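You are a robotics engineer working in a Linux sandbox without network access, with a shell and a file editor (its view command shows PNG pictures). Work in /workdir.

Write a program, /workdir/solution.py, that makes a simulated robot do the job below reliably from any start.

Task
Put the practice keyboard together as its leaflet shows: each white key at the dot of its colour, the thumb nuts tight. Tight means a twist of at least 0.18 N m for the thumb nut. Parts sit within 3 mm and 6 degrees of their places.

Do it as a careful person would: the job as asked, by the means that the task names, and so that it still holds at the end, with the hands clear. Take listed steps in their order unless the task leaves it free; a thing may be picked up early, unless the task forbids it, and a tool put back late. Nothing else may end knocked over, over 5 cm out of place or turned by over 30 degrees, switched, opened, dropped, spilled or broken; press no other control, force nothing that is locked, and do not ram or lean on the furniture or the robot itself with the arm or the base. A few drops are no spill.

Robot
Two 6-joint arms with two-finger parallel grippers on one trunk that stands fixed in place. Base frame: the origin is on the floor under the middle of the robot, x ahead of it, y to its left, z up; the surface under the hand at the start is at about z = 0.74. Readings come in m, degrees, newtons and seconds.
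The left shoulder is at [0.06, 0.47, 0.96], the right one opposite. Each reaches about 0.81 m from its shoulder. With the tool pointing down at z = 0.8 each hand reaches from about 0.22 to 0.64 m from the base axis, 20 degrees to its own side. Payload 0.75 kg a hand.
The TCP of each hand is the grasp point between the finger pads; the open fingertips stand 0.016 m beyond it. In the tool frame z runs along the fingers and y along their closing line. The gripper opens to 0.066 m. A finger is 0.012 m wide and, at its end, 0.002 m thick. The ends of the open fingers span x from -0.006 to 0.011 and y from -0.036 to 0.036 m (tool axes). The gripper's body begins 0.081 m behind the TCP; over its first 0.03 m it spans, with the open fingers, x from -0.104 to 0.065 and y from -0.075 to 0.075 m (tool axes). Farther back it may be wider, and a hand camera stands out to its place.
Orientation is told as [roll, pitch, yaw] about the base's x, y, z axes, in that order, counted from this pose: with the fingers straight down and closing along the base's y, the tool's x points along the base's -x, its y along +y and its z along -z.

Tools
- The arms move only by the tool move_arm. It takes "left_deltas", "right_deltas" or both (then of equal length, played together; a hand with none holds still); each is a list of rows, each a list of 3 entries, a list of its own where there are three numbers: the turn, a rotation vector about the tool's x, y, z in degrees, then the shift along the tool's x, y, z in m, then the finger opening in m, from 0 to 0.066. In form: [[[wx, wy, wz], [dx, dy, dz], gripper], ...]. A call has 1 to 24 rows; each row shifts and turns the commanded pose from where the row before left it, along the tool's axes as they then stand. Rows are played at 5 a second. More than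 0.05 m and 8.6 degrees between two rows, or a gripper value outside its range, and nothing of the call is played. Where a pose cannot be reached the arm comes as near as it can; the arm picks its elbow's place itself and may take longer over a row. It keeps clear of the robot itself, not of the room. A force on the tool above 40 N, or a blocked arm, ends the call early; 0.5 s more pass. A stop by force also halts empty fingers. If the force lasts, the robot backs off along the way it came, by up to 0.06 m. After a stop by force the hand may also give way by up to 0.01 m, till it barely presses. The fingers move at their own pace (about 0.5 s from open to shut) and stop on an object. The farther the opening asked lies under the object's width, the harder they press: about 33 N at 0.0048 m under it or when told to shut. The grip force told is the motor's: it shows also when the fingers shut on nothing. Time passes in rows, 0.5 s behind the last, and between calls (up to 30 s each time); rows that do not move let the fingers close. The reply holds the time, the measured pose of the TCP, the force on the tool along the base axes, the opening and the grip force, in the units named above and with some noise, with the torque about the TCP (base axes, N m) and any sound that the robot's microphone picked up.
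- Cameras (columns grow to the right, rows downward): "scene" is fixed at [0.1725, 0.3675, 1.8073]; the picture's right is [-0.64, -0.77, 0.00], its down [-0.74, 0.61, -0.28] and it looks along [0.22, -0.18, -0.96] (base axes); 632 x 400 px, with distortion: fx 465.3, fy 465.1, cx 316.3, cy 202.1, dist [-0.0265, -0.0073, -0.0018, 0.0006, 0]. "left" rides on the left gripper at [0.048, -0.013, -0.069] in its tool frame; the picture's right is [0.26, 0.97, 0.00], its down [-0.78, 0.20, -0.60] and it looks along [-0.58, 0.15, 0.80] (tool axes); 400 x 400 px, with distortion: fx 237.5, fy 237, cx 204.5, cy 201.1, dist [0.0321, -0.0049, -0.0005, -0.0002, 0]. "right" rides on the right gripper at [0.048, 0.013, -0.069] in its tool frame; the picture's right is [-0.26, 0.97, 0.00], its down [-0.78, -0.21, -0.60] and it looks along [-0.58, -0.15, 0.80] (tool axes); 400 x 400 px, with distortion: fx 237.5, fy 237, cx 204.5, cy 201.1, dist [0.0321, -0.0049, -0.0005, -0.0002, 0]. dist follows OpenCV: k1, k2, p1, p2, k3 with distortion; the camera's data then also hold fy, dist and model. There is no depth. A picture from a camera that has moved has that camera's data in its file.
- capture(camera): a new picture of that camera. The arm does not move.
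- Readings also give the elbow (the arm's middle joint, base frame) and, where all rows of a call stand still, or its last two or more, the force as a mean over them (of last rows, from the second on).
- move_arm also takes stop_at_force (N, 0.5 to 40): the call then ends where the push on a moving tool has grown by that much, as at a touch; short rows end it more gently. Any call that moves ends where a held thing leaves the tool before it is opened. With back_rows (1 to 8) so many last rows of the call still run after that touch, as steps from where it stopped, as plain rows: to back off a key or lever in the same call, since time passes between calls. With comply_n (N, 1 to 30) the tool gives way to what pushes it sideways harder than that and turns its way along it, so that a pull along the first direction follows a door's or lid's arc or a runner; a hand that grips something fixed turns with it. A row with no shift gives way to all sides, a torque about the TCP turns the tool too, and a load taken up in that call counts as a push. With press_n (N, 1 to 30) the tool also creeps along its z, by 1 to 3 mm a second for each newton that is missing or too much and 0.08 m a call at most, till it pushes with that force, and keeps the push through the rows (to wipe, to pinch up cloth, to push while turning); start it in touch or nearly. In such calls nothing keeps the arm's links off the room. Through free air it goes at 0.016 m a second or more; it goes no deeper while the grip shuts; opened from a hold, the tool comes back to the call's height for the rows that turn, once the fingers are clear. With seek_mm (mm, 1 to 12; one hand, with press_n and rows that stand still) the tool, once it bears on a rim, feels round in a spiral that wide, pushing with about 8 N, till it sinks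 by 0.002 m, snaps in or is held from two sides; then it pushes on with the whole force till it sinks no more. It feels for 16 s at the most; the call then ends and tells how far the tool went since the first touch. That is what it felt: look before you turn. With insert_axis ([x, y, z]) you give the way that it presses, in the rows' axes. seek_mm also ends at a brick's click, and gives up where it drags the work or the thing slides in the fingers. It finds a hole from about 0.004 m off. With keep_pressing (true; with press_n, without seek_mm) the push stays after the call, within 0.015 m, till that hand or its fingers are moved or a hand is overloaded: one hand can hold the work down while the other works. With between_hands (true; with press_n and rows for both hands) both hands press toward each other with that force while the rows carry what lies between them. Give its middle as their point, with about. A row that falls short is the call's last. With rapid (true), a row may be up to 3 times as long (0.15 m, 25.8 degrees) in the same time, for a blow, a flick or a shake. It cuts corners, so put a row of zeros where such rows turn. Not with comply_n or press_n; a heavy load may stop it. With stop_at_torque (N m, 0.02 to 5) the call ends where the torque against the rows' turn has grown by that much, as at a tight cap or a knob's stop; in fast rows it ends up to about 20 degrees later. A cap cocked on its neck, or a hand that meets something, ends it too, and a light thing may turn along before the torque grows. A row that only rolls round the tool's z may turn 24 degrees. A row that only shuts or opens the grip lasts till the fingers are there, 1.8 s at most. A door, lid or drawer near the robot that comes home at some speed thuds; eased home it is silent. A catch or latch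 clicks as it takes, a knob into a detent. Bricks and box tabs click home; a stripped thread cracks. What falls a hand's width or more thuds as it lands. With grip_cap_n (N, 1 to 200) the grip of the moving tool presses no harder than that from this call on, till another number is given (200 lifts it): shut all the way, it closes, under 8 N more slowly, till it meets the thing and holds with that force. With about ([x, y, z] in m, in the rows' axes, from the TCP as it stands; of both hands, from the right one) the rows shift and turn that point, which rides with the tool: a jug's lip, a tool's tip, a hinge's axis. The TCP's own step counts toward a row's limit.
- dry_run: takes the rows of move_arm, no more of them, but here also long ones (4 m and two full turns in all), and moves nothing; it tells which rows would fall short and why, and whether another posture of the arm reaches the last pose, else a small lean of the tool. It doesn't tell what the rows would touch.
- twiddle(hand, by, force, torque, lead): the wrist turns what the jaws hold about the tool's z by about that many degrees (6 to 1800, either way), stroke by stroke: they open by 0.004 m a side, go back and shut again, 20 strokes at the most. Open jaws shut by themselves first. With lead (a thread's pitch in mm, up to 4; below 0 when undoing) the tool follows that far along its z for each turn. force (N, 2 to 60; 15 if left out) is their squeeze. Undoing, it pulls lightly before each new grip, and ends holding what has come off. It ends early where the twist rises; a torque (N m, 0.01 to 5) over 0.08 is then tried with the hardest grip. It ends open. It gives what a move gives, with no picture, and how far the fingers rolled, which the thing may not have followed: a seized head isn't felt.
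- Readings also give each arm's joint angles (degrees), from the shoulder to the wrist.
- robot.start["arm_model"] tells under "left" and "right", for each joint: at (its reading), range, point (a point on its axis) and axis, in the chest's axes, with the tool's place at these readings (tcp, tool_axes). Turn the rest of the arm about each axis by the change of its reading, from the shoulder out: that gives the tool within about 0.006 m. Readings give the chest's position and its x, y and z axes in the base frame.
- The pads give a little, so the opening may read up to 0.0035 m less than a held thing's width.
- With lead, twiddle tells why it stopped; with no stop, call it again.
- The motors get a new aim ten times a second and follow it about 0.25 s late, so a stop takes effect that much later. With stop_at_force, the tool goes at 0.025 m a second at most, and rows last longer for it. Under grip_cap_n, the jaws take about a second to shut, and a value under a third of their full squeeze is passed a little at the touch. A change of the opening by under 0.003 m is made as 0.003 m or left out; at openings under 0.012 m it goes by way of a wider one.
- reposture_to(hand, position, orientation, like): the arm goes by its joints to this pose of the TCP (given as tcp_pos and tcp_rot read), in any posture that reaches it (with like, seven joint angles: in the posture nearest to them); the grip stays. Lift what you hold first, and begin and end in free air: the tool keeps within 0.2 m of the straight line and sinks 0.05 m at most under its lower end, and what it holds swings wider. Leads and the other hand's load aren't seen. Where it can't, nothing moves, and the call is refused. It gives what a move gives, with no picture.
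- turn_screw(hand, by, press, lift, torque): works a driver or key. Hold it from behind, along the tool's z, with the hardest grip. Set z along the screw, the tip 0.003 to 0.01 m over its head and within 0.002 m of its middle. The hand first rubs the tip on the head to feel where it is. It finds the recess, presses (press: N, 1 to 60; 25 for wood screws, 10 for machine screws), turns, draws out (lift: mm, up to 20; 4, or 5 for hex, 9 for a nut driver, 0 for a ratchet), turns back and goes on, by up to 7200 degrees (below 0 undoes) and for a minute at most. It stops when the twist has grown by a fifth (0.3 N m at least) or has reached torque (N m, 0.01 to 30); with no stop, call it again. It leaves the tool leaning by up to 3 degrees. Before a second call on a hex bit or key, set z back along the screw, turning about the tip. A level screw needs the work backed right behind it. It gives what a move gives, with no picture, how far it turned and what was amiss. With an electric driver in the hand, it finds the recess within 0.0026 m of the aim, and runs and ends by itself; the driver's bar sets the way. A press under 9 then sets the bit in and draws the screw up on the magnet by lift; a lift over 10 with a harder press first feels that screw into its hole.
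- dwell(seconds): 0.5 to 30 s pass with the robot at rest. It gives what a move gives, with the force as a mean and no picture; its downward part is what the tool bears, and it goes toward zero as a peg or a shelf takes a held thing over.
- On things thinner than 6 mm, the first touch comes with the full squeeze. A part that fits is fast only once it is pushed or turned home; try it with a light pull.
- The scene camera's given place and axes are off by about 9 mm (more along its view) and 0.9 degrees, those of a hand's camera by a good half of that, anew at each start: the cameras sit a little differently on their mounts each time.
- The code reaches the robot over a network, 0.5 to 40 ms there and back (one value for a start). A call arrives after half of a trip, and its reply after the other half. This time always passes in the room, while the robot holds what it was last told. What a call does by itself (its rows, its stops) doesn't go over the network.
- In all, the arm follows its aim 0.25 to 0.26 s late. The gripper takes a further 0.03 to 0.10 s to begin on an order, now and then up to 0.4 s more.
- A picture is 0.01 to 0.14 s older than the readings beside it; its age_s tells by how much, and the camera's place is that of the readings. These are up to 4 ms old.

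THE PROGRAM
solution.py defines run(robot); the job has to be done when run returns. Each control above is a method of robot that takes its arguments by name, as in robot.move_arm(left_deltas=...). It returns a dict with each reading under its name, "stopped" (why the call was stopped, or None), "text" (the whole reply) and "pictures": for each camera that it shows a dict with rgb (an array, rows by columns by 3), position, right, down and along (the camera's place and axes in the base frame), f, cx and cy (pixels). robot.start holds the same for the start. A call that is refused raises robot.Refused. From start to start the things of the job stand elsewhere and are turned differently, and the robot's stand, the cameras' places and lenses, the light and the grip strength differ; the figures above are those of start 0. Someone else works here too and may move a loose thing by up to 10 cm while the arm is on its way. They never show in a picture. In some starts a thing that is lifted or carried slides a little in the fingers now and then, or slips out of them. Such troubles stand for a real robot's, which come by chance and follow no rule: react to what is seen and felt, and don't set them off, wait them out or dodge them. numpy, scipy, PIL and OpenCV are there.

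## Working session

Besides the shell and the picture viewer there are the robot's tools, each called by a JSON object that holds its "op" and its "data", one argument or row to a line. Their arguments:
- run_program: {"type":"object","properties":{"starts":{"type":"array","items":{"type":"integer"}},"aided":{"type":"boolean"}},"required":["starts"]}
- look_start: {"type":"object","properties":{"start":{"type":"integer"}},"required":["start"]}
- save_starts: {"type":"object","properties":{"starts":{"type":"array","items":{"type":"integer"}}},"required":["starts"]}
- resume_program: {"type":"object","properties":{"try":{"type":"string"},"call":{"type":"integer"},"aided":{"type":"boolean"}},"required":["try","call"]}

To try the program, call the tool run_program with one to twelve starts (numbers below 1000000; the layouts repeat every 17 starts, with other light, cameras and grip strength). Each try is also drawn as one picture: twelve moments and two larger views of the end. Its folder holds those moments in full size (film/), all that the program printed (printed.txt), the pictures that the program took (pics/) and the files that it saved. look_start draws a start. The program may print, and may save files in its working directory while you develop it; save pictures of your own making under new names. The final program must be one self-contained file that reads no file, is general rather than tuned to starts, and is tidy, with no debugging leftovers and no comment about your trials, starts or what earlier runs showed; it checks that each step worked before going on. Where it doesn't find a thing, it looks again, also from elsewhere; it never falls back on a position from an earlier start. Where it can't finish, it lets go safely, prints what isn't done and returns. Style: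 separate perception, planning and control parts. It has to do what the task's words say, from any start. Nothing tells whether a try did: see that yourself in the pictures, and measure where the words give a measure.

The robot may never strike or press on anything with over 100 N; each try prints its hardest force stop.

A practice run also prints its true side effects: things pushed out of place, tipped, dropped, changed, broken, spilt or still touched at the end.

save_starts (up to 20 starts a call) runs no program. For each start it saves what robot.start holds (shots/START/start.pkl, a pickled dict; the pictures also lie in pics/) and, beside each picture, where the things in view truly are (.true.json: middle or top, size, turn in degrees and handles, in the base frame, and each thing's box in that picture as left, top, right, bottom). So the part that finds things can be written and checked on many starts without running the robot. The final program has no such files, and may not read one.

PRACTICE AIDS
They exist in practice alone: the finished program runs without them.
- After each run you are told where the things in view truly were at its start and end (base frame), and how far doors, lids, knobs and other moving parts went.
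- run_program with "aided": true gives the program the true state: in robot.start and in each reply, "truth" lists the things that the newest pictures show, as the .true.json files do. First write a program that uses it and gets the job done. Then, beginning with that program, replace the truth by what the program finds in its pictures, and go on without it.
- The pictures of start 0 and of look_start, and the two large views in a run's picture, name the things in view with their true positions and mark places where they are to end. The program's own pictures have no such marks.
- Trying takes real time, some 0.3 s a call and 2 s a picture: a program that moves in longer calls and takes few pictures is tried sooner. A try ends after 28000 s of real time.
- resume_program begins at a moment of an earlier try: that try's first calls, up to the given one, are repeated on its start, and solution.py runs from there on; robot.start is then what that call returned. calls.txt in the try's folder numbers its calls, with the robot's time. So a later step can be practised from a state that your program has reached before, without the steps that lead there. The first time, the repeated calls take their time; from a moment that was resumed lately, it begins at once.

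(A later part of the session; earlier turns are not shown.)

```bash
cd /workdir; cat src/75_look.py
```

```text
# ======================================================================
# Control: looking around
# ======================================================================

class Trouble(Exception):
    """A step didn't work out as it should."""


class Lookout:
    """Takes the hands to where they are needed, one at a time, and keeps the bench up to date from their cameras."""

    def __init__(self, arms, bench):
        self.arms, self.bench = arms, bench

    def park(self, arm):
        if np.abs(arm.joints - arm.parked).max() > 8 * DEG:
            arm.travel(arm.parked, self.bench.level + HIGH_ENOUGH)

    def send(self, arm, joints):
        """Takes one arm to a posture, with the other out of its way."""
        for other in self.arms:
            if other is not arm:
                self.park(other)
        if joints is None or not arm.travel(joints, self.bench.level + HIGH_ENOUGH):
            raise Trouble(f"the {arm.side} arm did not get through")

    def look_at(self, arm, target, distances, used=()):
        """A view of a target from a good place; None if the arm has none, or has its hand full."""
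        directions = [unit(target - view.pose[:3, 3]) for view in used]
        joints, _ = best_vantage(arm.kinematics, arm.joints, np.array(target), self.bench.level, distances, directions)
        if joints is None or arm.held:
            return None
        arm.opening = WIDE_OPEN
        self.send(arm, joints)
        return arm.picture()

    def look_over(self, place, count, distance):
        """Up to so many views of a place from different sides, by the nearest empty hand that can take them."""
        views = []
        for arm in sorted(self.arms, key=lambda arm: np.linalg.norm(arm.kinematics.shoulder - place)):
            while len(views) < count and (view := self.look_at(arm, place, (distance, distance + 50), views)):
                views.append(view)
        return views

    def scan(self, arm, offset=0):
        """Views of the arm's half of the table."""
        side = np.sign(arm.kinematics.shoulder[1])
        rows = [(x, side * (y - offset), self.bench.level)
                for k, y in enumerate((560, 400, 230, 60)[int(side < 0):]) for x in (320, 510)[::(-1) ** k]]
        return [view for view in (self.look_at(arm, target, (270,)) for target in rows) if view]

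    def survey(self):
        """Finds the bed, learns each arm's errors from many looks at it, and finds the parts."""
        bench, views, locked = self.bench, [], []
        for arm in self.arms:
            views += self.scan(arm)
        for arm in self.arms[::-1]:
            views += self._study_bed(arm, views, locked)
        for view in views:
            view.pose = view.pose if view in locked else view.kinematics.camera(view.joints)
            view.hide_fingers(WIDE_OPEN, 9)
        bench.outline_mat(views)
        find_parts(views, bench)
        self._refine(views)
        find_parts(views, bench)

    def _first_lock(self, views):
        """One of these views that shows the bed well, set in the bed's world."""
        for view in sorted(views, key=lambda view: -surface_odds(view)[..., SURFACES.index("walnut")].sum())[:6]:
            view.hide_fingers(WIDE_OPEN, 16)
            bed = find_bed(view, self.bench.level)
            if bed:
                self.bench.bed = self.bench.bed or bed
                view.pose = self.bench.bed.pose @ inverse(bed.pose) @ view.pose
                return view
        return None

    def _study_bed(self, arm, earlier, locked):
        """Takes varied views of the bed and calibrates the arm on them. Adds those that show the bed to `locked`."""
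        bench, side = self.bench, np.sign(arm.kinematics.shoulder[1])
        for other in [None] + self.arms:
            if not bench.bed:
                self._first_lock(self.scan(other, 85) if other else earlier)
        if not bench.bed:
            raise Trouble("the key bed is nowhere to be seen")
        target = apply(bench.bed.pose, (-25, 0, BED_TOP))
        target[1] = side * max(side * target[1] + 25, -50)
        views = []
        for joints in varied_vantages(arm.kinematics, [target], bench.level, 8)[::-1 if arm.joints[5] > 0 else 1]:
            self.send(arm, joints)
            views.append(arm.picture())
        waiting = [view for view in views + earlier if view.kinematics is arm.kinematics]
        own = [self._first_lock(waiting)]
        if own[0] is None:
            raise Trouble(f"the {arm.side} camera does not find the key bed")
        waiting.remove(own[0])
        arm.gain /= colour_excess(own, bench.bed)
        calibrate(locked + own, [bench.bed])
        while waiting:
            view = min(waiting, key=lambda view: min(np.abs(view.joints - known.joints).sum() for known in own))
            waiting.remove(view)
            view.pose = arm.kinematics.camera(view.joints)
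            view.hide_fingers(WIDE_OPEN, 16)
            if lock(view, [bench.bed], 10 if len(own) < 4 else 5, 4) > LOCKED:
                own.append(view)
                if len(own) < 5:
                    calibrate(locked + own, [bench.bed])
        locked += own
        calibrate(locked, [bench.bed])
        arm.gain /= colour_excess(own, bench.bed)
        trace("calibrated", arm.side, len(own), arm.kinematics.errors.round(2), arm.gain.round(2))
        return views

    def _refine(self, views):
        """Calibrates once more, with the parts that lie flat on the mat as further landmarks."""
        bench = self.bench
        flat = [part for part in bench.loose if part.pose[2, 2] > 0.997 and abs(apply(part.pose, part.shape.middle * (1, 0, 0))[2] - bench.level) < 4]
        for part in flat:
            middle = part.shape.middle * (1, 1, 0)
            part.pose = shift(*part.middle[:2], bench.level) @ turn_z(heading(part.pose)) @ shift(*-middle)
        landmarks = [bench.bed] + flat
        for reach in (6, 3):
            calibrate(views, landmarks, reach)
        for view in views:
            view.hide_fingers(WIDE_OPEN)
        trace("refined", [arm.kinematics.errors.round(2) for arm in self.arms], np.std([slack(v).moved / [1, 1, 1, DEG, DEG, DEG] for v in views], 0).round(2))

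    def check_bed(self):
        """Finds out where the bed is now. Returns a view of it, or None."""
        for aside in (0, -90, 90):
            for view in self.look_over(apply(self.bench.bed.pose, (-15, aside, KEY_SEAT)), 1, 270):
                found = follow_bed(view, self.bench)
                trace_view(view, [self.bench.bed] + self.bench.fitted, "check_bed %s %s" % (found, brief(self.bench.bed.pose)))
                if found:
                    return view
        return None

    def check_place(self, place, again=True):
        """Looks closely at the loose parts around a place, and once more where that leaves a doubt."""
        views = self.look_over(np.r_[place[:2], min(place[2], self.bench.level + 40)], 3, 240)
        hints = review(views, self.bench)
        trace_views(views, self.bench.loose, "check_place %s" % self.bench.missing())
        if again and hints:
            self.check_place(hints[0], again=False)

    def find_missing(self):
        """Searches the bed and the whole table for as long as a part is missing."""
        if self.bench.missing():
            self.check_place(self.bench.bed.middle)
        for offset, arm in itertools.product((85, 0), self.arms):
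            if self.bench.missing():
                views = self.scan(arm, offset)
                hints = review(views, self.bench)
                trace_views(views, self.bench.loose, "find_missing %s" % self.bench.missing())
                for place in hints:
                    self.check_place(place, again=False)

    def astray(self, view):
        """The fitted parts that a view of the bed does not show in their seats."""
        bench, found = self.bench, []
        for part in bench.fitted:
            seen = Part(part.name, part.pose)
            if clearest_views([view], seen, 1, least=0.4):
                rating = rate([view], seen, bench.apart_from(part), (7, 3), resting([seen], 1.0, 0.8, lift=1.5, tilt=0.5))
                trace("astray?", part.name, round(rating, 2), round(misfit(seen, part.pose), 1))
                if rating < 0.3 or misfit(seen, part.pose) > 5:
                    found.append(part)
        return found

    def sight_part(self, arm, part):
        """Looks at a loose part from where the hand is. Returns whether it lies about where it was believed to."""
        view = arm.picture()
        rating = rate_along([view], part, self.bench.apart_from(part))
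        trace_view(view, [part], "part %s %.2f" % (part.name, rating))
        return rating > LIKELY[part.kind] - (0.14 if self.bench.perched(part) else 0.04)

    def sight_offer(self, taker, giver):
        """Measures, from one hand, where the other holds its part."""
        view, part = taker.picture(), giver.held
        points = hand_points(round(giver.width))[0]
        for portion in (points[:, 2] < -60, (points[:, 2] > -75) & (points[:, 1] > 0), (points[:, 2] > -75) & (points[:, 1] < 0)):
            view.blank(view.free, apply(giver.tool, points[portion]), 5)
        rating = rate_aloft(view, part, giver.tool)
        trace_view(view, [part], "offer %.2f %s" % (rating, brief(inverse(giver.tool @ giver.hold) @ part.pose)))
        if rating < 0.3:
            raise Trouble(f"the {part.name} has slipped")

    def fit_load(self, arm, view, holds=()):
        """Tries ways in which the part may sit in the fingers, and keeps the best. Returns whether any of them fits."""
        part, pad, best = arm.held, shift(PAD_MIDDLE, 0, 10), (0.0, arm.hold)
        slides = [pad @ shift(x, 0, z) @ turn_y(pitch * DEG) @ inverse(pad) @ arm.hold
                  for x, z in ((0, 0), (0, 5), (7, 0), (-7, 0)) for pitch in (0, -6, 6, -13, 13, -21, 21)]
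        for hold in [arm.hold, *holds, *slides[1:]]:
            part.pose = arm.tool @ hold
            support = fit_edges([view], [part], [in_hand(part, arm.tool, 1.5)], reaches=(12, 6, 3), spacing=4)[part]
            rating = support.rating + 0.06 * (hold is arm.hold)
            best = max(best, (rating, inverse(arm.tool) @ part.pose), key=lambda entry: entry[0])
            if rating > 0.76:
                break
        trace("load", part.name, round(best[0], 2), brief(best[1] @ inverse(arm.hold)), arm.width)
        arm.hold = best[1]
        part.pose = arm.tool @ arm.hold
        trace_view(view, [part], "load")
        return best[0] > 0.45

    def sight_load(self, arm, holds=()):
        """Measures how the part sits in the fingers."""
        if not arm.holding or not self.fit_load(arm, arm.picture(), holds):
            raise Trouble(f"the {arm.held.name} has slipped")
        if arm.errand.final and arm.width > arm.errand.grasp.width + 1.2:
            raise Trouble(f"the {arm.held.name} sits askew in the fingers")

    def sight_bed(self, arm, first=False):
        """Measures where the hand and its load are over the bed."""
        part, bench = arm.held, self.bench
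        if not arm.holding:
            raise Trouble(f"the {part.name} has slipped")
        view = arm.picture()
        if not self.fit_load(arm, view):
            raise Trouble(f"the {part.name} has slipped")
        camera, load = slack(view), in_hand(part, arm.tool, 0.5)
        camera.members.append(part)
        stand_ins, plays = ([], []) if part.kind in ("key", "sharp") else bench.stand_ins()
        landmarks, freedoms = [bench.bed] + stand_ins, [camera, load, bench.sliding(stand_ins, 1.5 if first else 0.6)] + plays
        support = fit_edges([view], landmarks + [part], freedoms, [] if stand_ins else bench.fitted,
                            (12, 6, 3) if first else (5, 3), spacing=6 if stand_ins else 4)
        found = pooled([support[landmark] for landmark in landmarks])
        trace_view(view, [bench.bed, part] + (stand_ins or bench.fitted), "bed %.2f all %.2f %d load %.2f %s" % (support[bench.bed].share, *found[:2], support[part].rating, (camera.moved / [1, 1, 1, DEG, DEG, DEG]).round(1)))
        if found.share < (0.5 if first else 0.25):
            raise Trouble("the key bed is not where it was")
        arm.trust(view)
        arm.hold = inverse(arm.tool) @ part.pose

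    def sight_seated(self, arm, part, seat):
        """Measures, from two sides, a part that was let go over its seat. Returns how far it is off; infinite if unseen."""
        bench, middle, views, rated = self.bench, shift(*part.shape.middle), [arm.picture()], []
        views += filter(None, [self.look_at(arm, part.middle, (190, 230, 270), views)])
        stand_ins, plays = bench.stand_ins()
        fit_edges(views, [bench.bed] + stand_ins, [slack(view) for view in views] + plays + [bench.sliding(stand_ins, 1.0)], [part], (8, 3), 7)
        for lift, pitch in ((0, 0), (5, 0), (11, 0), (18, 0), (9, 5), (9, -5), (25, 0), (25, 5), (20, -12)):
            part.pose = bench.bed.pose @ shift(z=lift) @ seat @ middle @ turn_y(pitch * DEG) @ inverse(middle)
            rating = rate(views, part, [bench.bed] + stand_ins, (6, 3), resting([part], 0.9, 0.7, lift=2.5, tilt=0.9))
            off = misfit(part, bench.bed.pose @ seat)
            rated.append((rating - 0.006 * min(off, 8), off, part.pose))
            if rating > 0.6 and off < 1.8:
                break
        rating, off, part.pose = max(rated, key=lambda entry: entry[0])
        trace("seated", [np.round(entry[:2], 2).tolist() for entry in rated[:3]], round(rating, 2), brief(inverse(bench.bed.pose @ seat @ middle) @ part.pose @ middle))
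        trace_views(views, [bench.bed] + stand_ins + [part], "seated")
        return off if rating > 0.4 else np.inf

    def sight_nut(self, arm, nut):
        """Measures where the hand is over a nut on its stud, and how high the nut is."""
        bench, view = self.bench, arm.picture()
        on_stud = inverse(bench.bed.pose) @ nut.pose
        close_in(view, bench)
        freedoms = [slack(view), bench.sliding([], 1.0), resting([nut], 0.3, 0.1, lift=2, tilt=0.3)]
        support = fit_edges([view], [bench.bed] + bench.fitted, freedoms, reaches=(9, 5, 3), spacing=6)
        trace_view(view, [bench.bed] + bench.fitted, "nut %.2f all %.2f %s" % (support[nut].share, pooled(support.values()).share, brief(inverse(self.bench.bed.pose) @ nut.pose)))
        seen = min(support[nut].share, pooled(support.values()).share) > 0.42
        if seen:
            on_stud[2, 3] = nut.pose[2, 3] - bench.level
        nut.pose = bench.bed.pose @ on_stud
        if not seen:
            raise Trouble("the nut is not where it was")
        arm.trust(view)
```

```bash
cd /workdir; cat src/70_arm.py src/48_bench.py
```

```text
# ======================================================================
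# Control: moving a soft, sticky arm precisely
# ======================================================================

class Servo:
    """Keeps track of the aim that an arm's motors follow, and learns how far the joints lag behind it."""

    # Each joint's usual lag in degrees: by the arm's weight, by friction, and by friction under that weight.
    USUAL = np.array([(0, 0.16, 0), (-1.51, 0.33, 0.85), (-0.26, 0.36, 0), (-0.39, 0.14, 0), (-0.16, 0.2, 0), (0, 0.18, 0)])
    SCATTER = np.array([0.07, 0.22, 0.35, 0.14, 0.28, 0.19])
    AIM_SPREAD = np.array([8, 8, 8, DEG, DEG, DEG])

    def __init__(self, kinematics, joints):
        self.kinematics, self.weights = kinematics, self.USUAL.copy()
        self.doubt = np.diag(np.r_[np.zeros(6), 0.05 + 0.1 * np.abs(self.USUAL).ravel()] ** 2)
        self.aim, self.pivot, self.surprised = None, None, False
        self.restart(kinematics.forward(joints))

    def restart(self, aim):
        """Takes the aim to be about at this pose."""
        self.aim, self.pivot = aim, shift(*aim[:3, 3])
        self.doubt = block_diag(np.diag(self.AIM_SPREAD ** 2), self.doubt[6:, 6:])

    def rows(self, start, end):
        """Turns and shifts, as finely as the robot takes them, that bring the aim from one posture to another."""
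        twist = to_twist(inverse(self.aim) @ self.kinematics.forward(end))
        if np.linalg.norm(twist[:3]) > 49 or np.linalg.norm(twist[3:]) > 8.4 * DEG:
            return self.rows(start, (start + end) / 2) + self.rows((start + end) / 2, end)
        way, turn = twist[:3].round(1), (twist[3:] / DEG).round(1)
        self.aim = rigid(self.aim @ from_twist(np.r_[way, turn * DEG]))
        return [[turn.tolist(), (way / 1000).tolist()]]

    def _nudged(self, joints):
        return [self.kinematics.forward(joints + nudge) for nudge in 1e-3 * np.eye(6)]

    def _causes(self, joints, step):
        heights = [apply(tool, (0, 0, -100))[2] for tool in [self.kinematics.forward(joints)] + self._nudged(joints)]
        levers = (heights[0] - heights[1:]) / (1, 0.5, 0.3, 0.1, 0.1, 1)
        way = np.clip(step / (0.05 * DEG), -1, 1)
        return np.column_stack([levers, way, way * np.abs(levers)])

    def lead(self, joints, step):
        """How far ahead of the joints the aim has to be for them to make a step."""
        return (self._causes(joints, step) * self.weights).sum(1) * DEG

    def learn(self, joints, step, miss):
        """A Kalman update of the aim and of the lags, from how far a free move fell short of some joint angles."""
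        back = inverse(self.kinematics.forward(joints)) @ self.pivot
        jacobian = np.column_stack([to_twist(inverse(self.pivot) @ tool @ back) for tool in self._nudged(joints)]) * 1e3
        design = np.hstack([np.linalg.pinv(jacobian) / DEG, block_diag(*self._causes(joints, step))])
        spread = design @ self.doubt @ design.T + np.diag(self.SCATTER ** 2)
        self.surprised = miss @ np.linalg.solve(spread, miss) > 45 * DEG ** 2
        if not self.surprised:
            gain = np.linalg.solve(spread, design @ self.doubt).T
            change = gain @ miss / DEG
            self.doubt -= gain @ spread @ gain.T
            self.doubt[:6, :6] += np.diag((self.AIM_SPREAD / 100) ** 2)
            self.weights += change[6:].reshape(self.weights.shape)
            self.aim = self.pivot @ from_twist(-change[:6]) @ inverse(self.pivot) @ self.aim


class Arm:
    """Moves one arm by its joints, leading each by as much as its friction holds it back."""

    def __init__(self, robot, side):
        self.robot, self.side = robot, side
        self.kinematics = Kinematics(robot.start["arm_model"][side], robot.start["chest position"])
        self.correction = np.eye(4)
        self.opening = self.last_opening = WIDE_OPEN
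        self._read(robot.start)
        self.command, self.servo = self.joints.copy(), Servo(self.kinematics, self.joints)
        camera = View.told_pose(robot.start["pictures"][side])
        self.kinematics.told_mount = inverse(self.kinematics.forward(self.joints)) @ camera
        cast = View(robot.start["pictures"][side], self.kinematics, self.joints, None).finger_colour()
        self.gain = np.float32((1, 1, 0.96) / cast)
        self.held, self.hold, self.errand = None, None, None
        self.mishaps = collections.Counter()

    def _read(self, reply):
        self.reply = reply
        rotation = Rotation.from_euler("xyz", reply[self.side + "_tcp_rot"], degrees=True).as_matrix()
        told = pose(rotation, 1000 * np.array(reply[self.side + "_tcp_pos"])) @ FINGERS_DOWN
        coarse = np.delete(reply[self.side + "_joint angles"], 2) * self.kinematics.signs * DEG
        fine = self.kinematics.backward(told)
        self.joints = fine if fine is not None and np.abs(fine - coarse).max() < DEG else coarse
        self.width = 1000 * reply[self.side + "_grip_width"]

    @property
    def tool(self):
        return self.correction @ self.kinematics.tool(self.joints)

    @property
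    def holding(self):
        return self.held is not None and self.width > 6

    @property
    def twist(self):
        """The torque in N m against a clockwise roll of the hand, with the wrist's own friction."""
        return -np.dot(self.reply[self.side + "_wrist_torque"], self.kinematics.forward(self.joints)[:3, 2])

    def solve(self, tool):
        return self.kinematics.joints(inverse(self.correction) @ tool)

    def _send(self, commands):
        moves = [] if commands and self.opening == self.last_opening else [[[0, 0, 0], [0, 0, 0]]]
        for command in commands:
            moves += self.servo.rows(self.command, command)
            self.command = command
        rows, self.last_opening = [move + [self.opening / 1000] for move in moves], self.opening
        for first in range(0, len(rows), 24):
            self._read(self.robot.move_arm(**{self.side + "_deltas": rows[first:first + 24]}))
            if self.reply["stopped"] or "out of reach" in self.reply["text"]:
                self.command = self.joints.copy()
                self.servo.restart(self.kinematics.forward(self.joints))
                return False
        return True

    def follow(self, path, touching=False):
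        """Goes through joint readings, one a row. Returns whether nothing stopped it."""
        steps = np.diff([self.joints, *path], axis=0)
        leads = np.array([self.servo.lead(joints, step) for joints, step in zip(path, steps)])
        if not self._send([self.joints + leads[0]] + list(path + leads)):
            return False
        if not touching:
            self.servo.learn(path[-1], steps[-1], wrap(path[-1] - self.joints))
        return True

    def steer(self, tools, touching=False):
        """Goes through tool poses, one a row, but more slowly where the elbow has far to go."""
        path = [self.solve(tool) for tool in tools]
        if any(joints is None for joints in path) or np.abs(np.diff([self.joints, *path], axis=0)).max() > 40 * DEG:
            return False
        legs = [np.linspace(a, b, 2 + int(abs(b - a)[2] / (4 * DEG)))[1:] for a, b in zip([self.joints, *path], path)]
        return self.follow(list(np.concatenate(legs)), touching)

    def sweep(self, *stations):
        """Goes smoothly through stations in joint space."""
        path = np.concatenate([np.linspace(a, b, 12) for a, b in zip([self.joints, *stations], stations)])
        tools = [self.kinematics.forward(joints) for joints in path]
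        twists = np.array([to_twist(inverse(a) @ b) for a, b in zip(tools, tools[1:])])
        rows = np.maximum(np.linalg.norm(twists[:, :3], axis=1) / 36, np.linalg.norm(twists[:, 3:], axis=1) / (7.5 * DEG))
        progress = np.r_[0, np.cumsum(rows + 1e-9)]
        pace = np.cumsum(np.r_[0.4, np.ones(int(progress[-1])), 0.5, 0.15])
        marks = pace / pace[-1] * progress[-1]
        arrived = self.follow(list(np.column_stack([np.interp(marks, progress, column) for column in path.T])))
        if self.servo.surprised:
            self.servo.restart(self.servo.aim)
        return arrived

    def glide(self, tool, step=12.0, touching=False):
        """Goes straight to a tool pose, in rows of about `step` mm that get shorter toward the end."""
        start = self.tool
        twist = to_twist(inverse(start) @ tool)
        count = int(max(np.linalg.norm(twist[:3]) / step, np.linalg.norm(twist[3:]) / (4 * DEG)) * 1.4) + 1
        return self.steer([blend(start, tool, 1 - (1 - k / count) ** 1.6) for k in range(1, count + 1)], touching)

    def miss(self, tool):
        """The way from the fingertips to where they would be at this tool pose."""
        return apply(tool, (0, 0, FINGER_TIP)) - apply(self.tool, (0, 0, FINGER_TIP))

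    @property
    def scatter(self):
        """By about how many mm the hand's height is a matter of chance; the more, the straighter the elbow."""
        return np.interp(self.joints[2] / DEG, (34, 60), (3.6, 1.0))

    def held_up(self, tool):
        """Whether the hand stands so much higher than a tool pose that something must be in its way."""
        return self.miss(tool)[2] < -2 - 1.5 * self.scatter

    def near(self, tool, sideways, times=1.0):
        return np.linalg.norm(self.miss(tool) / (sideways, sideways, 1.5 + self.scatter / 2)) < times

    def settle(self, tool, sideways, step=8.0):
        """Goes to a tool pose, and tries again if it comes to rest too far off. Returns whether it is about there."""
        for _ in range(3):
            if not self.glide(tool, step) or self.miss(tool)[2] < -9:
                return False
            if self.near(tool, sideways):
                break
        return self.near(tool, sideways, 2.5)

    def descend(self, tool, height):
        """Goes down to a tool pose from a height over it in short steps, but stops where something bears the hand."""
        for up in np.arange(height, -1, -7):
            if not self.glide(shift(z=up) @ tool, 4 + 8 * (up == height), True) or self.held_up(shift(z=up + 3) @ tool):
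                break

    def lift(self, height, step=12.0):
        """Goes straight up, and in toward the shoulder where the reach ends."""
        start = self.tool
        straight = next((up for up in np.arange(height, 0, -5) if self.solve(shift(z=up) @ start) is not None), 0)
        if straight > 0:
            self.glide(shift(z=straight) @ start, step)
        if straight < height:
            self.sweep(raised(self.kinematics, self.joints, height - straight))

    def grip(self, opening):
        self.opening = float(np.clip(opening, 0, WIDE_OPEN))
        self._send([])

    def travel(self, joints, ceiling):
        """Goes to a far posture, over everything that is lower than the ceiling."""
        load = apply(self.hold, self.held.shape.corners) if self.held else np.zeros((0, 3))
        self.correction = np.eye(4)
        return self.sweep(*way_over(self.kinematics, self.joints, joints, load, ceiling))

    def picture(self):
        """A new view of this hand's camera."""
        view = View(self.robot.capture(camera=self.side)["pictures"][self.side], self.kinematics, self.joints, self.gain)
        view.pose = self.correction @ view.pose
        view.hide_fingers(self.width)
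        return view

    def trust(self, view):
        """Takes the hand to be where the fit of its newest view says."""
        self.correction = view.pose @ inverse(self.kinematics.camera(view.joints))

    @property
    def parked(self):
        return self.kinematics.backward(shift(330, 0.9 * self.kinematics.shoulder[1], 1010) @ FINGERS_DOWN)


class Bench:
    """What is known about the things on the table."""

    def __init__(self):
        self.bed, self.loose, self.fitted = None, [], []
        self.mat, self.tight = None, []

    @property
    def level(self):
        """The height of the mat."""
        return self.bed.pose[2, 3] if self.bed else TABLE + MAT_THICKNESS

    @property
    def things(self):
        return [self.bed] * bool(self.bed) + self.fitted + self.loose

    def apart_from(self, *parts):
        return [thing for thing in self.things if thing not in parts]

    def stand_ins(self):
        """Copies of the fitted parts that can serve as landmarks, and the play that each of them has on its pins."""
        copies = [Part(part.name, part.pose) for part in self.fitted]
        return copies, [resting([copy], 0.7, 0.4, lift=0.3, tilt=0.4) for copy in copies]

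    def sliding(self, riders, distance):
        """The freedom of the bed to have slid by about a distance, with what is fitted on it and with these riders."""
        return resting([self.bed] + self.fitted + riders, distance, distance / 3, lift=1e-3, tilt=1e-4)

    def named(self, name):
        return [part for part in self.loose if part.name == name]

    def missing(self):
        names = [step.name for step in STEPS]
        for part in self.fitted + self.loose:
            names.remove(part.name)
        return names

    def admit(self, part):
        """Takes in a part that was found, if one of its name is missing and nothing else is in its place."""
        if part.name in self.missing() and not any(other is part or overlap(part, other) for other in self.things):
            self.loose.append(part)

    def take_as_fitted(self, part, step):
        part.pose = self.bed.pose @ step.seat @ shift(z=THREAD_LENGTH * (part.kind == "nut"))
        self.loose.remove(part)
        self.fitted.append(part)

    def outline_mat(self, views):
        """Finds the mat's four corners."""
        top = TopView(views, self.level, self.things)
        blue = cv2.morphologyEx(np.uint8(top.odds["mat"] > 0.5), cv2.MORPH_OPEN, np.ones((4, 4), np.uint8))
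        covered = blue.copy()
        for thing in self.things:
            cells = (apply(thing.pose, thing.shape.corners)[:, 1::-1] - top.CORNER[::-1]) / top.CELL
            cv2.polylines(covered, [cv2.convexHull(np.int32(cells))], True, 1, 12)
        labels = cv2.connectedComponents(covered)[1]
        corner = np.int32((apply(self.bed.pose, self.bed.shape.corners[0])[:2] - top.CORNER) / top.CELL)
        cells = np.argwhere((labels == labels[tuple(corner)]) & (blue > 0))
        cells = cells * top.CELL + top.CORNER if len(cells) > 999 else apply(self.bed.pose, self.bed.shape.corners)[:, :2]
        self.mat = cv2.boxPoints(cv2.minAreaRect(np.float32(cells)))

    def inside_mat(self, points):
        """How far points lie inside the mat's edge."""
        inward = unit(self.mat.mean(0) - (self.mat + np.roll(self.mat, 1, 0)) / 2)
        return (points[..., :2] @ inward.T - (self.mat * inward).sum(1)).min(-1)

    def floor(self, point):
        """The height of the mat or of the bare table at a point."""
        return self.level - MAT_THICKNESS * (self.inside_mat(point) < -6)

    def perched(self, part):
        """Whether a loose part lies on or leans against something else."""
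        flat = apply(lying(part.shape, quarter_turns(part.pose)), part.shape.middle)[2]
        return part.middle[2] > self.level + flat + 7

    def on_offer(self, places):
        """How believable it is, from 0 to 1, that a part has its middle at these places."""
        outside = np.maximum(-self.inside_mat(places), 0)
        return np.where((outside < 190) & (places[:, 0] > 190), 1 - outside / 700, 0)
```

```bash
cd /workdir; cat dev/ed.py; grep -n "HIGH_ENOUGH *=" -r src; cat src/46_stray.py; cat src/50_plan.py
```

```text
import glob
def F(f): return f if '/' in f else glob.glob('/workdir/src/%s*.py'%f)[0]
def sub(f,a,b):
    f=F(f);s=open(f).read();assert a in s,(f,a);open(f,'w').write(s.replace(a,b,1))
def span(f,a,z,b):
    f=F(f);s=open(f).read();i=s.index(a);j=s.index(z,i+1) if z else len(s);open(f,'w').write(s[:i]+b+s[j:])
def add(f,b): open(F(f),'a').write(b)
src/50_plan.py:7:HIGH_ENOUGH = 108.0

# ======================================================================
# Perception: parts that have fallen on or against other things
# ======================================================================

# The height of each kind of part's centre line, and the stretches (materials, span in x) that this line runs through.
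SPINES = {"key": (9, [(("white",), (0, 44)), (("white", "maple"), (44, 105)), (("maple",), (105, 210))]),
          "sharp": (9, [(("black",), (0, 58)), (("maple",), (58, 164))]),
          "cheek": (18, [(("walnut",), (0, 210))]), "rail": (8, [(("red",), (0, 222))]), "nut": (8, [(("brass",), (-12, 12))])}


def novelty(view, bench):
    """For every other pixel: how much better each of SURFACES explains it than what should be there, and that thing's distance."""
    odds = surface_odds(view)[::2, ::2]
    size, odds = odds.shape[:2], odds.reshape(-1, len(SURFACES))
    pixels = 2.0 * np.indices(size)[::-1].reshape(2, -1).T
    distance, _, body, *_, material = first_hits(view, bench.things, pixels)
    rays, eye = view.rays(pixels), view.pose[:3, 3]
    to_mat = (bench.level - eye[2]) / np.minimum(rays[:, 2], -1e-3)
    material[(body < 0) & (bench.inside_mat(eye + rays * to_mat[:, None]) > 4)] = MATERIAL["mat"]
    surface = np.array([SURFACES.index(name) if name in SURFACES else 0 for name in LOOKS])[material]
    dark = np.array([look[0] < 4.6 for look in LOOKS.values()])[material]
    explained = np.where(surface, odds[np.arange(len(odds)), surface] + 0.6 * dark * odds[:, SURFACES.index("black")], 0.7)
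    gain = np.log((odds + 0.15) / (0.75 * explained[:, None] + 0.4)) * view.free[::2, ::2].reshape(-1, 1)
    return np.float32(np.c_[gain, np.minimum(distance, to_mat + 15)].reshape(*size, -1))


class Novelties:
    """The space over the mat in cells: for each of SURFACES, how much the views speak for an unknown thing of it there."""

    CELL, PACE = 4.0, 8.0

    def __init__(self, views, bench):
        self.corner = np.r_[bench.mat.min(0) - 60, bench.level - 4]
        counts = np.int32(np.r_[np.ptp(bench.mat, axis=0) + 120, 100] / self.CELL)
        total, in_sight = np.zeros((*counts, len(SURFACES)), np.float32), np.zeros(counts, bool)
        floor = np.indices((*counts[:2], 1))[..., 0].transpose(1, 2, 0) * self.CELL + self.corner
        for view in views:
            gains = novelty(view, bench)
            for layer in range(counts[2]):
                points = floor + UP * layer * self.CELL
                seen = cv2.remap(gains, np.float32(view.project(points) / 2), None, cv2.INTER_NEAREST)
                in_front = np.linalg.norm(points - view.pose[:3, 3], axis=2) < seen[..., -1] + 3
                total[:, :, layer] += seen[..., :-1] * in_front[..., None]
                in_sight[:, :, layer] |= in_front
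        total[~in_sight] = -1.5
        self.gains = {name: np.pad(total[1:-1, 1:-1, 1:-1, index], 1, constant_values=-2) for index, name in enumerate(SURFACES)}

    def seeds(self, material, count):
        """The cells at which a material stands out most."""
        strength = ndimage.uniform_filter(self.gains[material], 2)
        cells = np.argwhere((strength == ndimage.maximum_filter(strength, 3)) & (strength > 0.5))
        return cells[np.argsort(-strength[tuple(cells.T)])[:count]] - 0.5

    def match(self, kind, count):
        """The poses, but for their roll, at which the centre line of a kind of part explains most."""
        height, stretches = SPINES[kind]
        marks = np.arange(stretches[0][1][0] + self.PACE / 2, stretches[-1][1][1], self.PACE)
        along = np.arange(1 - len(marks), len(marks)) * self.PACE
        turns = np.array([turn_z(angle * DEG) @ turn_y(pitch * DEG) for angle in range(0, 360, 4) for pitch in range(-32, 33, 4)])
        turns = np.eye(4)[None] if kind == "nut" else turns
        layers = [np.max([self.gains[name] for name in names], 0) for names, _ in stretches]
        windows = [np.float32((along[:, None] + marks > x[0]) & (along[:, None] + marks <= x[1])) for _, x in stretches]
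        found = []
        for seed in np.vstack([self.seeds(name, 50) for name in {names[0] for names, _ in stretches}]):
            cells = np.rint(seed + turns[:, None, :3, 0] * along[:, None] / self.CELL).astype(int)
            cells = np.ravel_multi_index(tuple(cells.transpose(2, 0, 1)), layers[0].shape, mode="clip")
            scores = sum(layer.ravel()[cells] @ window for layer, window in zip(layers, windows))
            turn, mark = np.unravel_index(scores.argmax(), scores.shape)
            found.append((scores.max() / len(marks), shift(*self.corner + seed * self.CELL) @ turns[turn] @ shift(-marks[mark], 0, -height)))
        best = []
        for score, frame in sorted(found, key=lambda entry: -entry[0]):
            ends = [(marks[0], 0, height), (marks[-1], 0, height)]
            if score > 0.3 and all(np.abs(apply(frame, ends) - apply(other, ends)).max() > 14 for other in best):
                trace("stray?", kind, round(score, 2), brief(frame @ shift(np.mean(marks), 0, height))) if len(best) < count else None
                best.append(frame)
        return best[:count]


def rolled(part, rolls):
    """Copies of a part, rolled about its centre line by so many degrees; a nut is rolled every way."""
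    line = shift(z=SPINES[part.kind][0])
    return [Part(part.name, part.pose @ line @ turn_z(bearing * DEG) @ turn_x(roll * DEG) @ inverse(line))
            for roll in rolls for bearing in (range(0, 180, 30) if part.kind == "nut" and roll % 180 else [0])]


def buried(part, others):
    """The share of a part's outline that lies deep inside other things or the table."""
    points = apply(part.pose, (part.shape.edge_point[::9] - (0, 0, 9)) * (1, 0.5, 0.5) + (0, 0, 9))
    inside = [other.shape.gaps(apply(inverse(other.pose), points)) < 0 for other in others]
    return np.any(inside + [points[:, 2] < TABLE - 4], 0).mean()


def identify_stray(views, name, frames, others):
    """How a part lies whose centre line is about as in one of these frames. (rating, part)"""
    rated, starts = [], [copy for frame in frames for copy in rolled(Part(name, frame), (0, 90, -90, 180))]
    for reaches, rolls in (((14, 8, 4), (0, 30, -30, 60, -60, 90, -90, 135, -135, 180)), ((8, 5, 3), (0, 12, -12)), ((5, 3), ())):
        for part in starts:
            clear = clearest_views(views, part, 3)
            rating = rate(clear, part, others, reaches, resting([part], 6, 4, lift=6, tilt=4)) if len(clear) > 1 else 0.0
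            rated.append((rating * (1 - buried(part, others)) ** 3, part))
        rated.sort(key=lambda entry: -entry[0])
        starts = [copy for _, part in rated[:2] for copy in rolled(part, rolls)]
    return rated[0] if rated else (0.0, None)


def find_strays(views, bench):
    """Adds to the bench those of its missing parts that the views show anywhere over the mat.

    Returns the places at which there seems to be one, but not surely.
    """
    space, hints = None, []
    for name in bench.missing():
        space, kind = space or Novelties(views, bench), Part(name).kind
        frames = space.match(kind, 6)
        rating, part = identify_stray(views, name, frames, bench.things)
        trace("stray", round(rating, 2), name, part and brief(part.pose @ shift(*part.shape.middle)))
        if rating > LIKELY[kind] - 0.08:
            bench.admit(part)
            space = None
        if frames and rating < SURE:
            hints.append((part if rating > 0.3 else Part(name, frames[0])).middle)
    return hints


def review(views, bench):
    """Checks the loose parts that the views should show, and looks for those that are gone. Returns places of doubt."""
    doubtful = []
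    for part in list(bench.loose):
        clear = clearest_views(views, part, 2, least=0.4)
        rating = rate_along(clear, part, bench.apart_from(part)) if clear else 1.0
        trace("review", part.name, round(rating, 2)) if rating < SURE else None
        if rating < SURE:
            bench.loose.remove(part)
            doubtful += [part] * int(rating > LIKELY[part.kind] - 0.08 * bench.perched(part))
    find_parts(views, bench)
    for part in doubtful:
        if not bench.perched(part):
            bench.admit(part)
    hints = find_strays(views, bench)
    for part in doubtful:
        bench.admit(part)
    return hints


# ======================================================================
# Planning: room to move, and places to look from
# ======================================================================

TRUNK = Shape([box("anything", (100, 166), (-800, 800), (700, 866))])
HIGH_ENOUGH = 108.0
PIN_ROWS = np.array([(x, y, top - down) for x, top in ((BALANCE_X, BALANCE_TOP), (GUIDE_X, GUIDE_TOP))
                     for y in np.linspace(PIN_Y[0], PIN_Y[-1], 45) for down in (1, 8)])


def vantages(kinematics, target, level, distances):
    """Yields (joints, direction of view) for hand poses from which the camera sees a target well."""
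    aim = kinematics.mount @ turn_x(12 * DEG)
    points, _ = hand_points(WIDE_OPEN)
    for yaw, pitch, roll in itertools.product(range(0, 360, 30), (-15, 5, 25), (-20, 0, 20)):
        turn = turn_z(yaw * DEG) @ turn_y(pitch * DEG) @ turn_x(roll * DEG) @ FINGERS_DOWN
        extent = apply(turn, points)
        for distance in distances:
            tool = shift(*(target - apply(turn @ aim, (0, 0, distance)))) @ turn
            low, high = extent.min(0) + tool[:3, 3], extent.max(0) + tool[:3, 3]
            joints = kinematics.joints(tool, 5)
            if joints is not None and low[2] > level + HIGH_ENOUGH + 35 * (low[0] < 200) and high[0] < 690:
                yield joints, (turn @ aim)[:3, 2]


def best_vantage(kinematics, now, target, level, distances, used=()):
    """The joints for a steep look at a target, near the present ones and unlike the directions already used."""
    def cost(option):
        joints, direction = option
        likeness = sum(max(0.0, 0.5 - np.linalg.norm(direction - other)) for other in used)
        return 4 * (1 + direction[2]) + 0.5 * direction[1] + 0.15 * np.abs(joints - now).max() + 3 * likeness

    return min(vantages(kinematics, target, level, distances), key=cost, default=(None, None))


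def varied_vantages(kinematics, targets, level, count):
    """Joints for looks at targets from postures that differ as much as possible."""
    options = [joints for target in targets for joints, direction in vantages(kinematics, target, level, (210, 290))
               if direction[2] < -0.62]
    chosen = options[:1]
    while 0 < len(chosen) < min(count, len(options)):
        apart = (np.array(options)[:, None] - chosen) * (3, 1.5, 1, 1.5, 1.5, 0.5)
        chosen.append(options[np.linalg.norm(apart, axis=2).min(1).argmax()])
    return sorted(chosen, key=lambda joints: joints[5])


def room(points, things, floor, spare=0.0):
    """The least distance from points, less what each should have to spare, to things, the table and the trunk."""
    spare = np.broadcast_to(spare, len(points))
    least = (np.minimum(points[:, 2] - floor, TRUNK.gaps(points)) - spare).min()
    for thing in things:
        local = apply(inverse(thing.pose), points)
        near = (np.abs(local - thing.shape.middle) < thing.shape.size / 2 + 16).all(1)
        if near.any():
            least = min(least, (thing.shape.gaps(local[near]) - spare[near]).min())
    return least


def hand_room(tool, opening, things, floor):
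    points, spare = hand_points(round(opening))
    pin_rows = [apply(inverse(tool) @ thing.pose, PIN_ROWS) for thing in things if thing.name == "bed"]
    return min([room(apply(tool, points), things, floor, spare)] + [finger_gaps(row, opening).min() - 3 for row in pin_rows])


def raised(kinematics, joints, height):
    """Joints that hold the hand so much higher, drawn in toward the shoulder as far as that needs."""
    tool = shift(z=height) @ kinematics.tool(joints)
    inward = unit((kinematics.shoulder - wrist_of(tool)) * (1, 1, 0))
    options = (kinematics.joints(shift(*inward * draw) @ tool) for draw in range(0, 200, 10))
    return next((option for option in options if option is not None), joints)


def above(kinematics, tool, height):
    """Joints that hold the hand at a height over a tool pose; None if that pose is out of reach."""
    joints = kinematics.joints(tool)
    return None if joints is None else raised(kinematics, joints, height)


def circling(rows):
    """For each row of a searching move, the share of the way done and a point of one round that ends in the middle."""
    shares = np.arange(1, rows + 1) / rows
    return zip(shares, np.column_stack([np.cos(8 * shares), np.sin(8 * shares)]) * (shares < 0.85)[:, None])


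def crisscross(rows, bearing):
    """For each row of a searching move, the share of the way done and a point of strokes through the middle."""
    shares = np.arange(1, rows + 1) / rows
    ways = np.column_stack([np.cos(bearing + np.pi * shares), np.sin(bearing + np.pi * shares)])
    return zip(shares, ways * np.sin(6 * np.pi * shares)[:, None])


def wiggle(rows):
    """For each row of a searching move, the share of the way done and a point of a circling that swells and dies away."""
    shares = np.arange(1, rows + 1) / rows
    sways = np.column_stack([np.cos(5 * np.pi * shares), np.sin(5 * np.pi * shares)])
    return zip(shares, sways * np.interp(shares, (0, 0.2, 0.5, 0.8, 0.95), (0, 0.3, 1, 1, 0))[:, None])


def way_over(kinematics, start, end, load, ceiling):
    """Stations in joint space between two postures that keep the hand, and its load's points, above a ceiling."""
    points = np.vstack([hand_points(WIDE_OPEN)[0][::3], load])

    def lack(joints):
        spots = apply(kinematics.tool(joints), points)
        return (np.where(spots[:, 0] < 185, TRUNK.bounds[1, 2] + 15, ceiling) - spots[:, 2]).max()

    for extra in range(0, 150, 15):
        stations = [raised(kinematics, joints, max(lack(joints) + extra, 0)) for joints in (start, end)]
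        if max(lack(joints) for joints in np.linspace(*stations, 12)) < 6:
            break
    return stations + [end]
```

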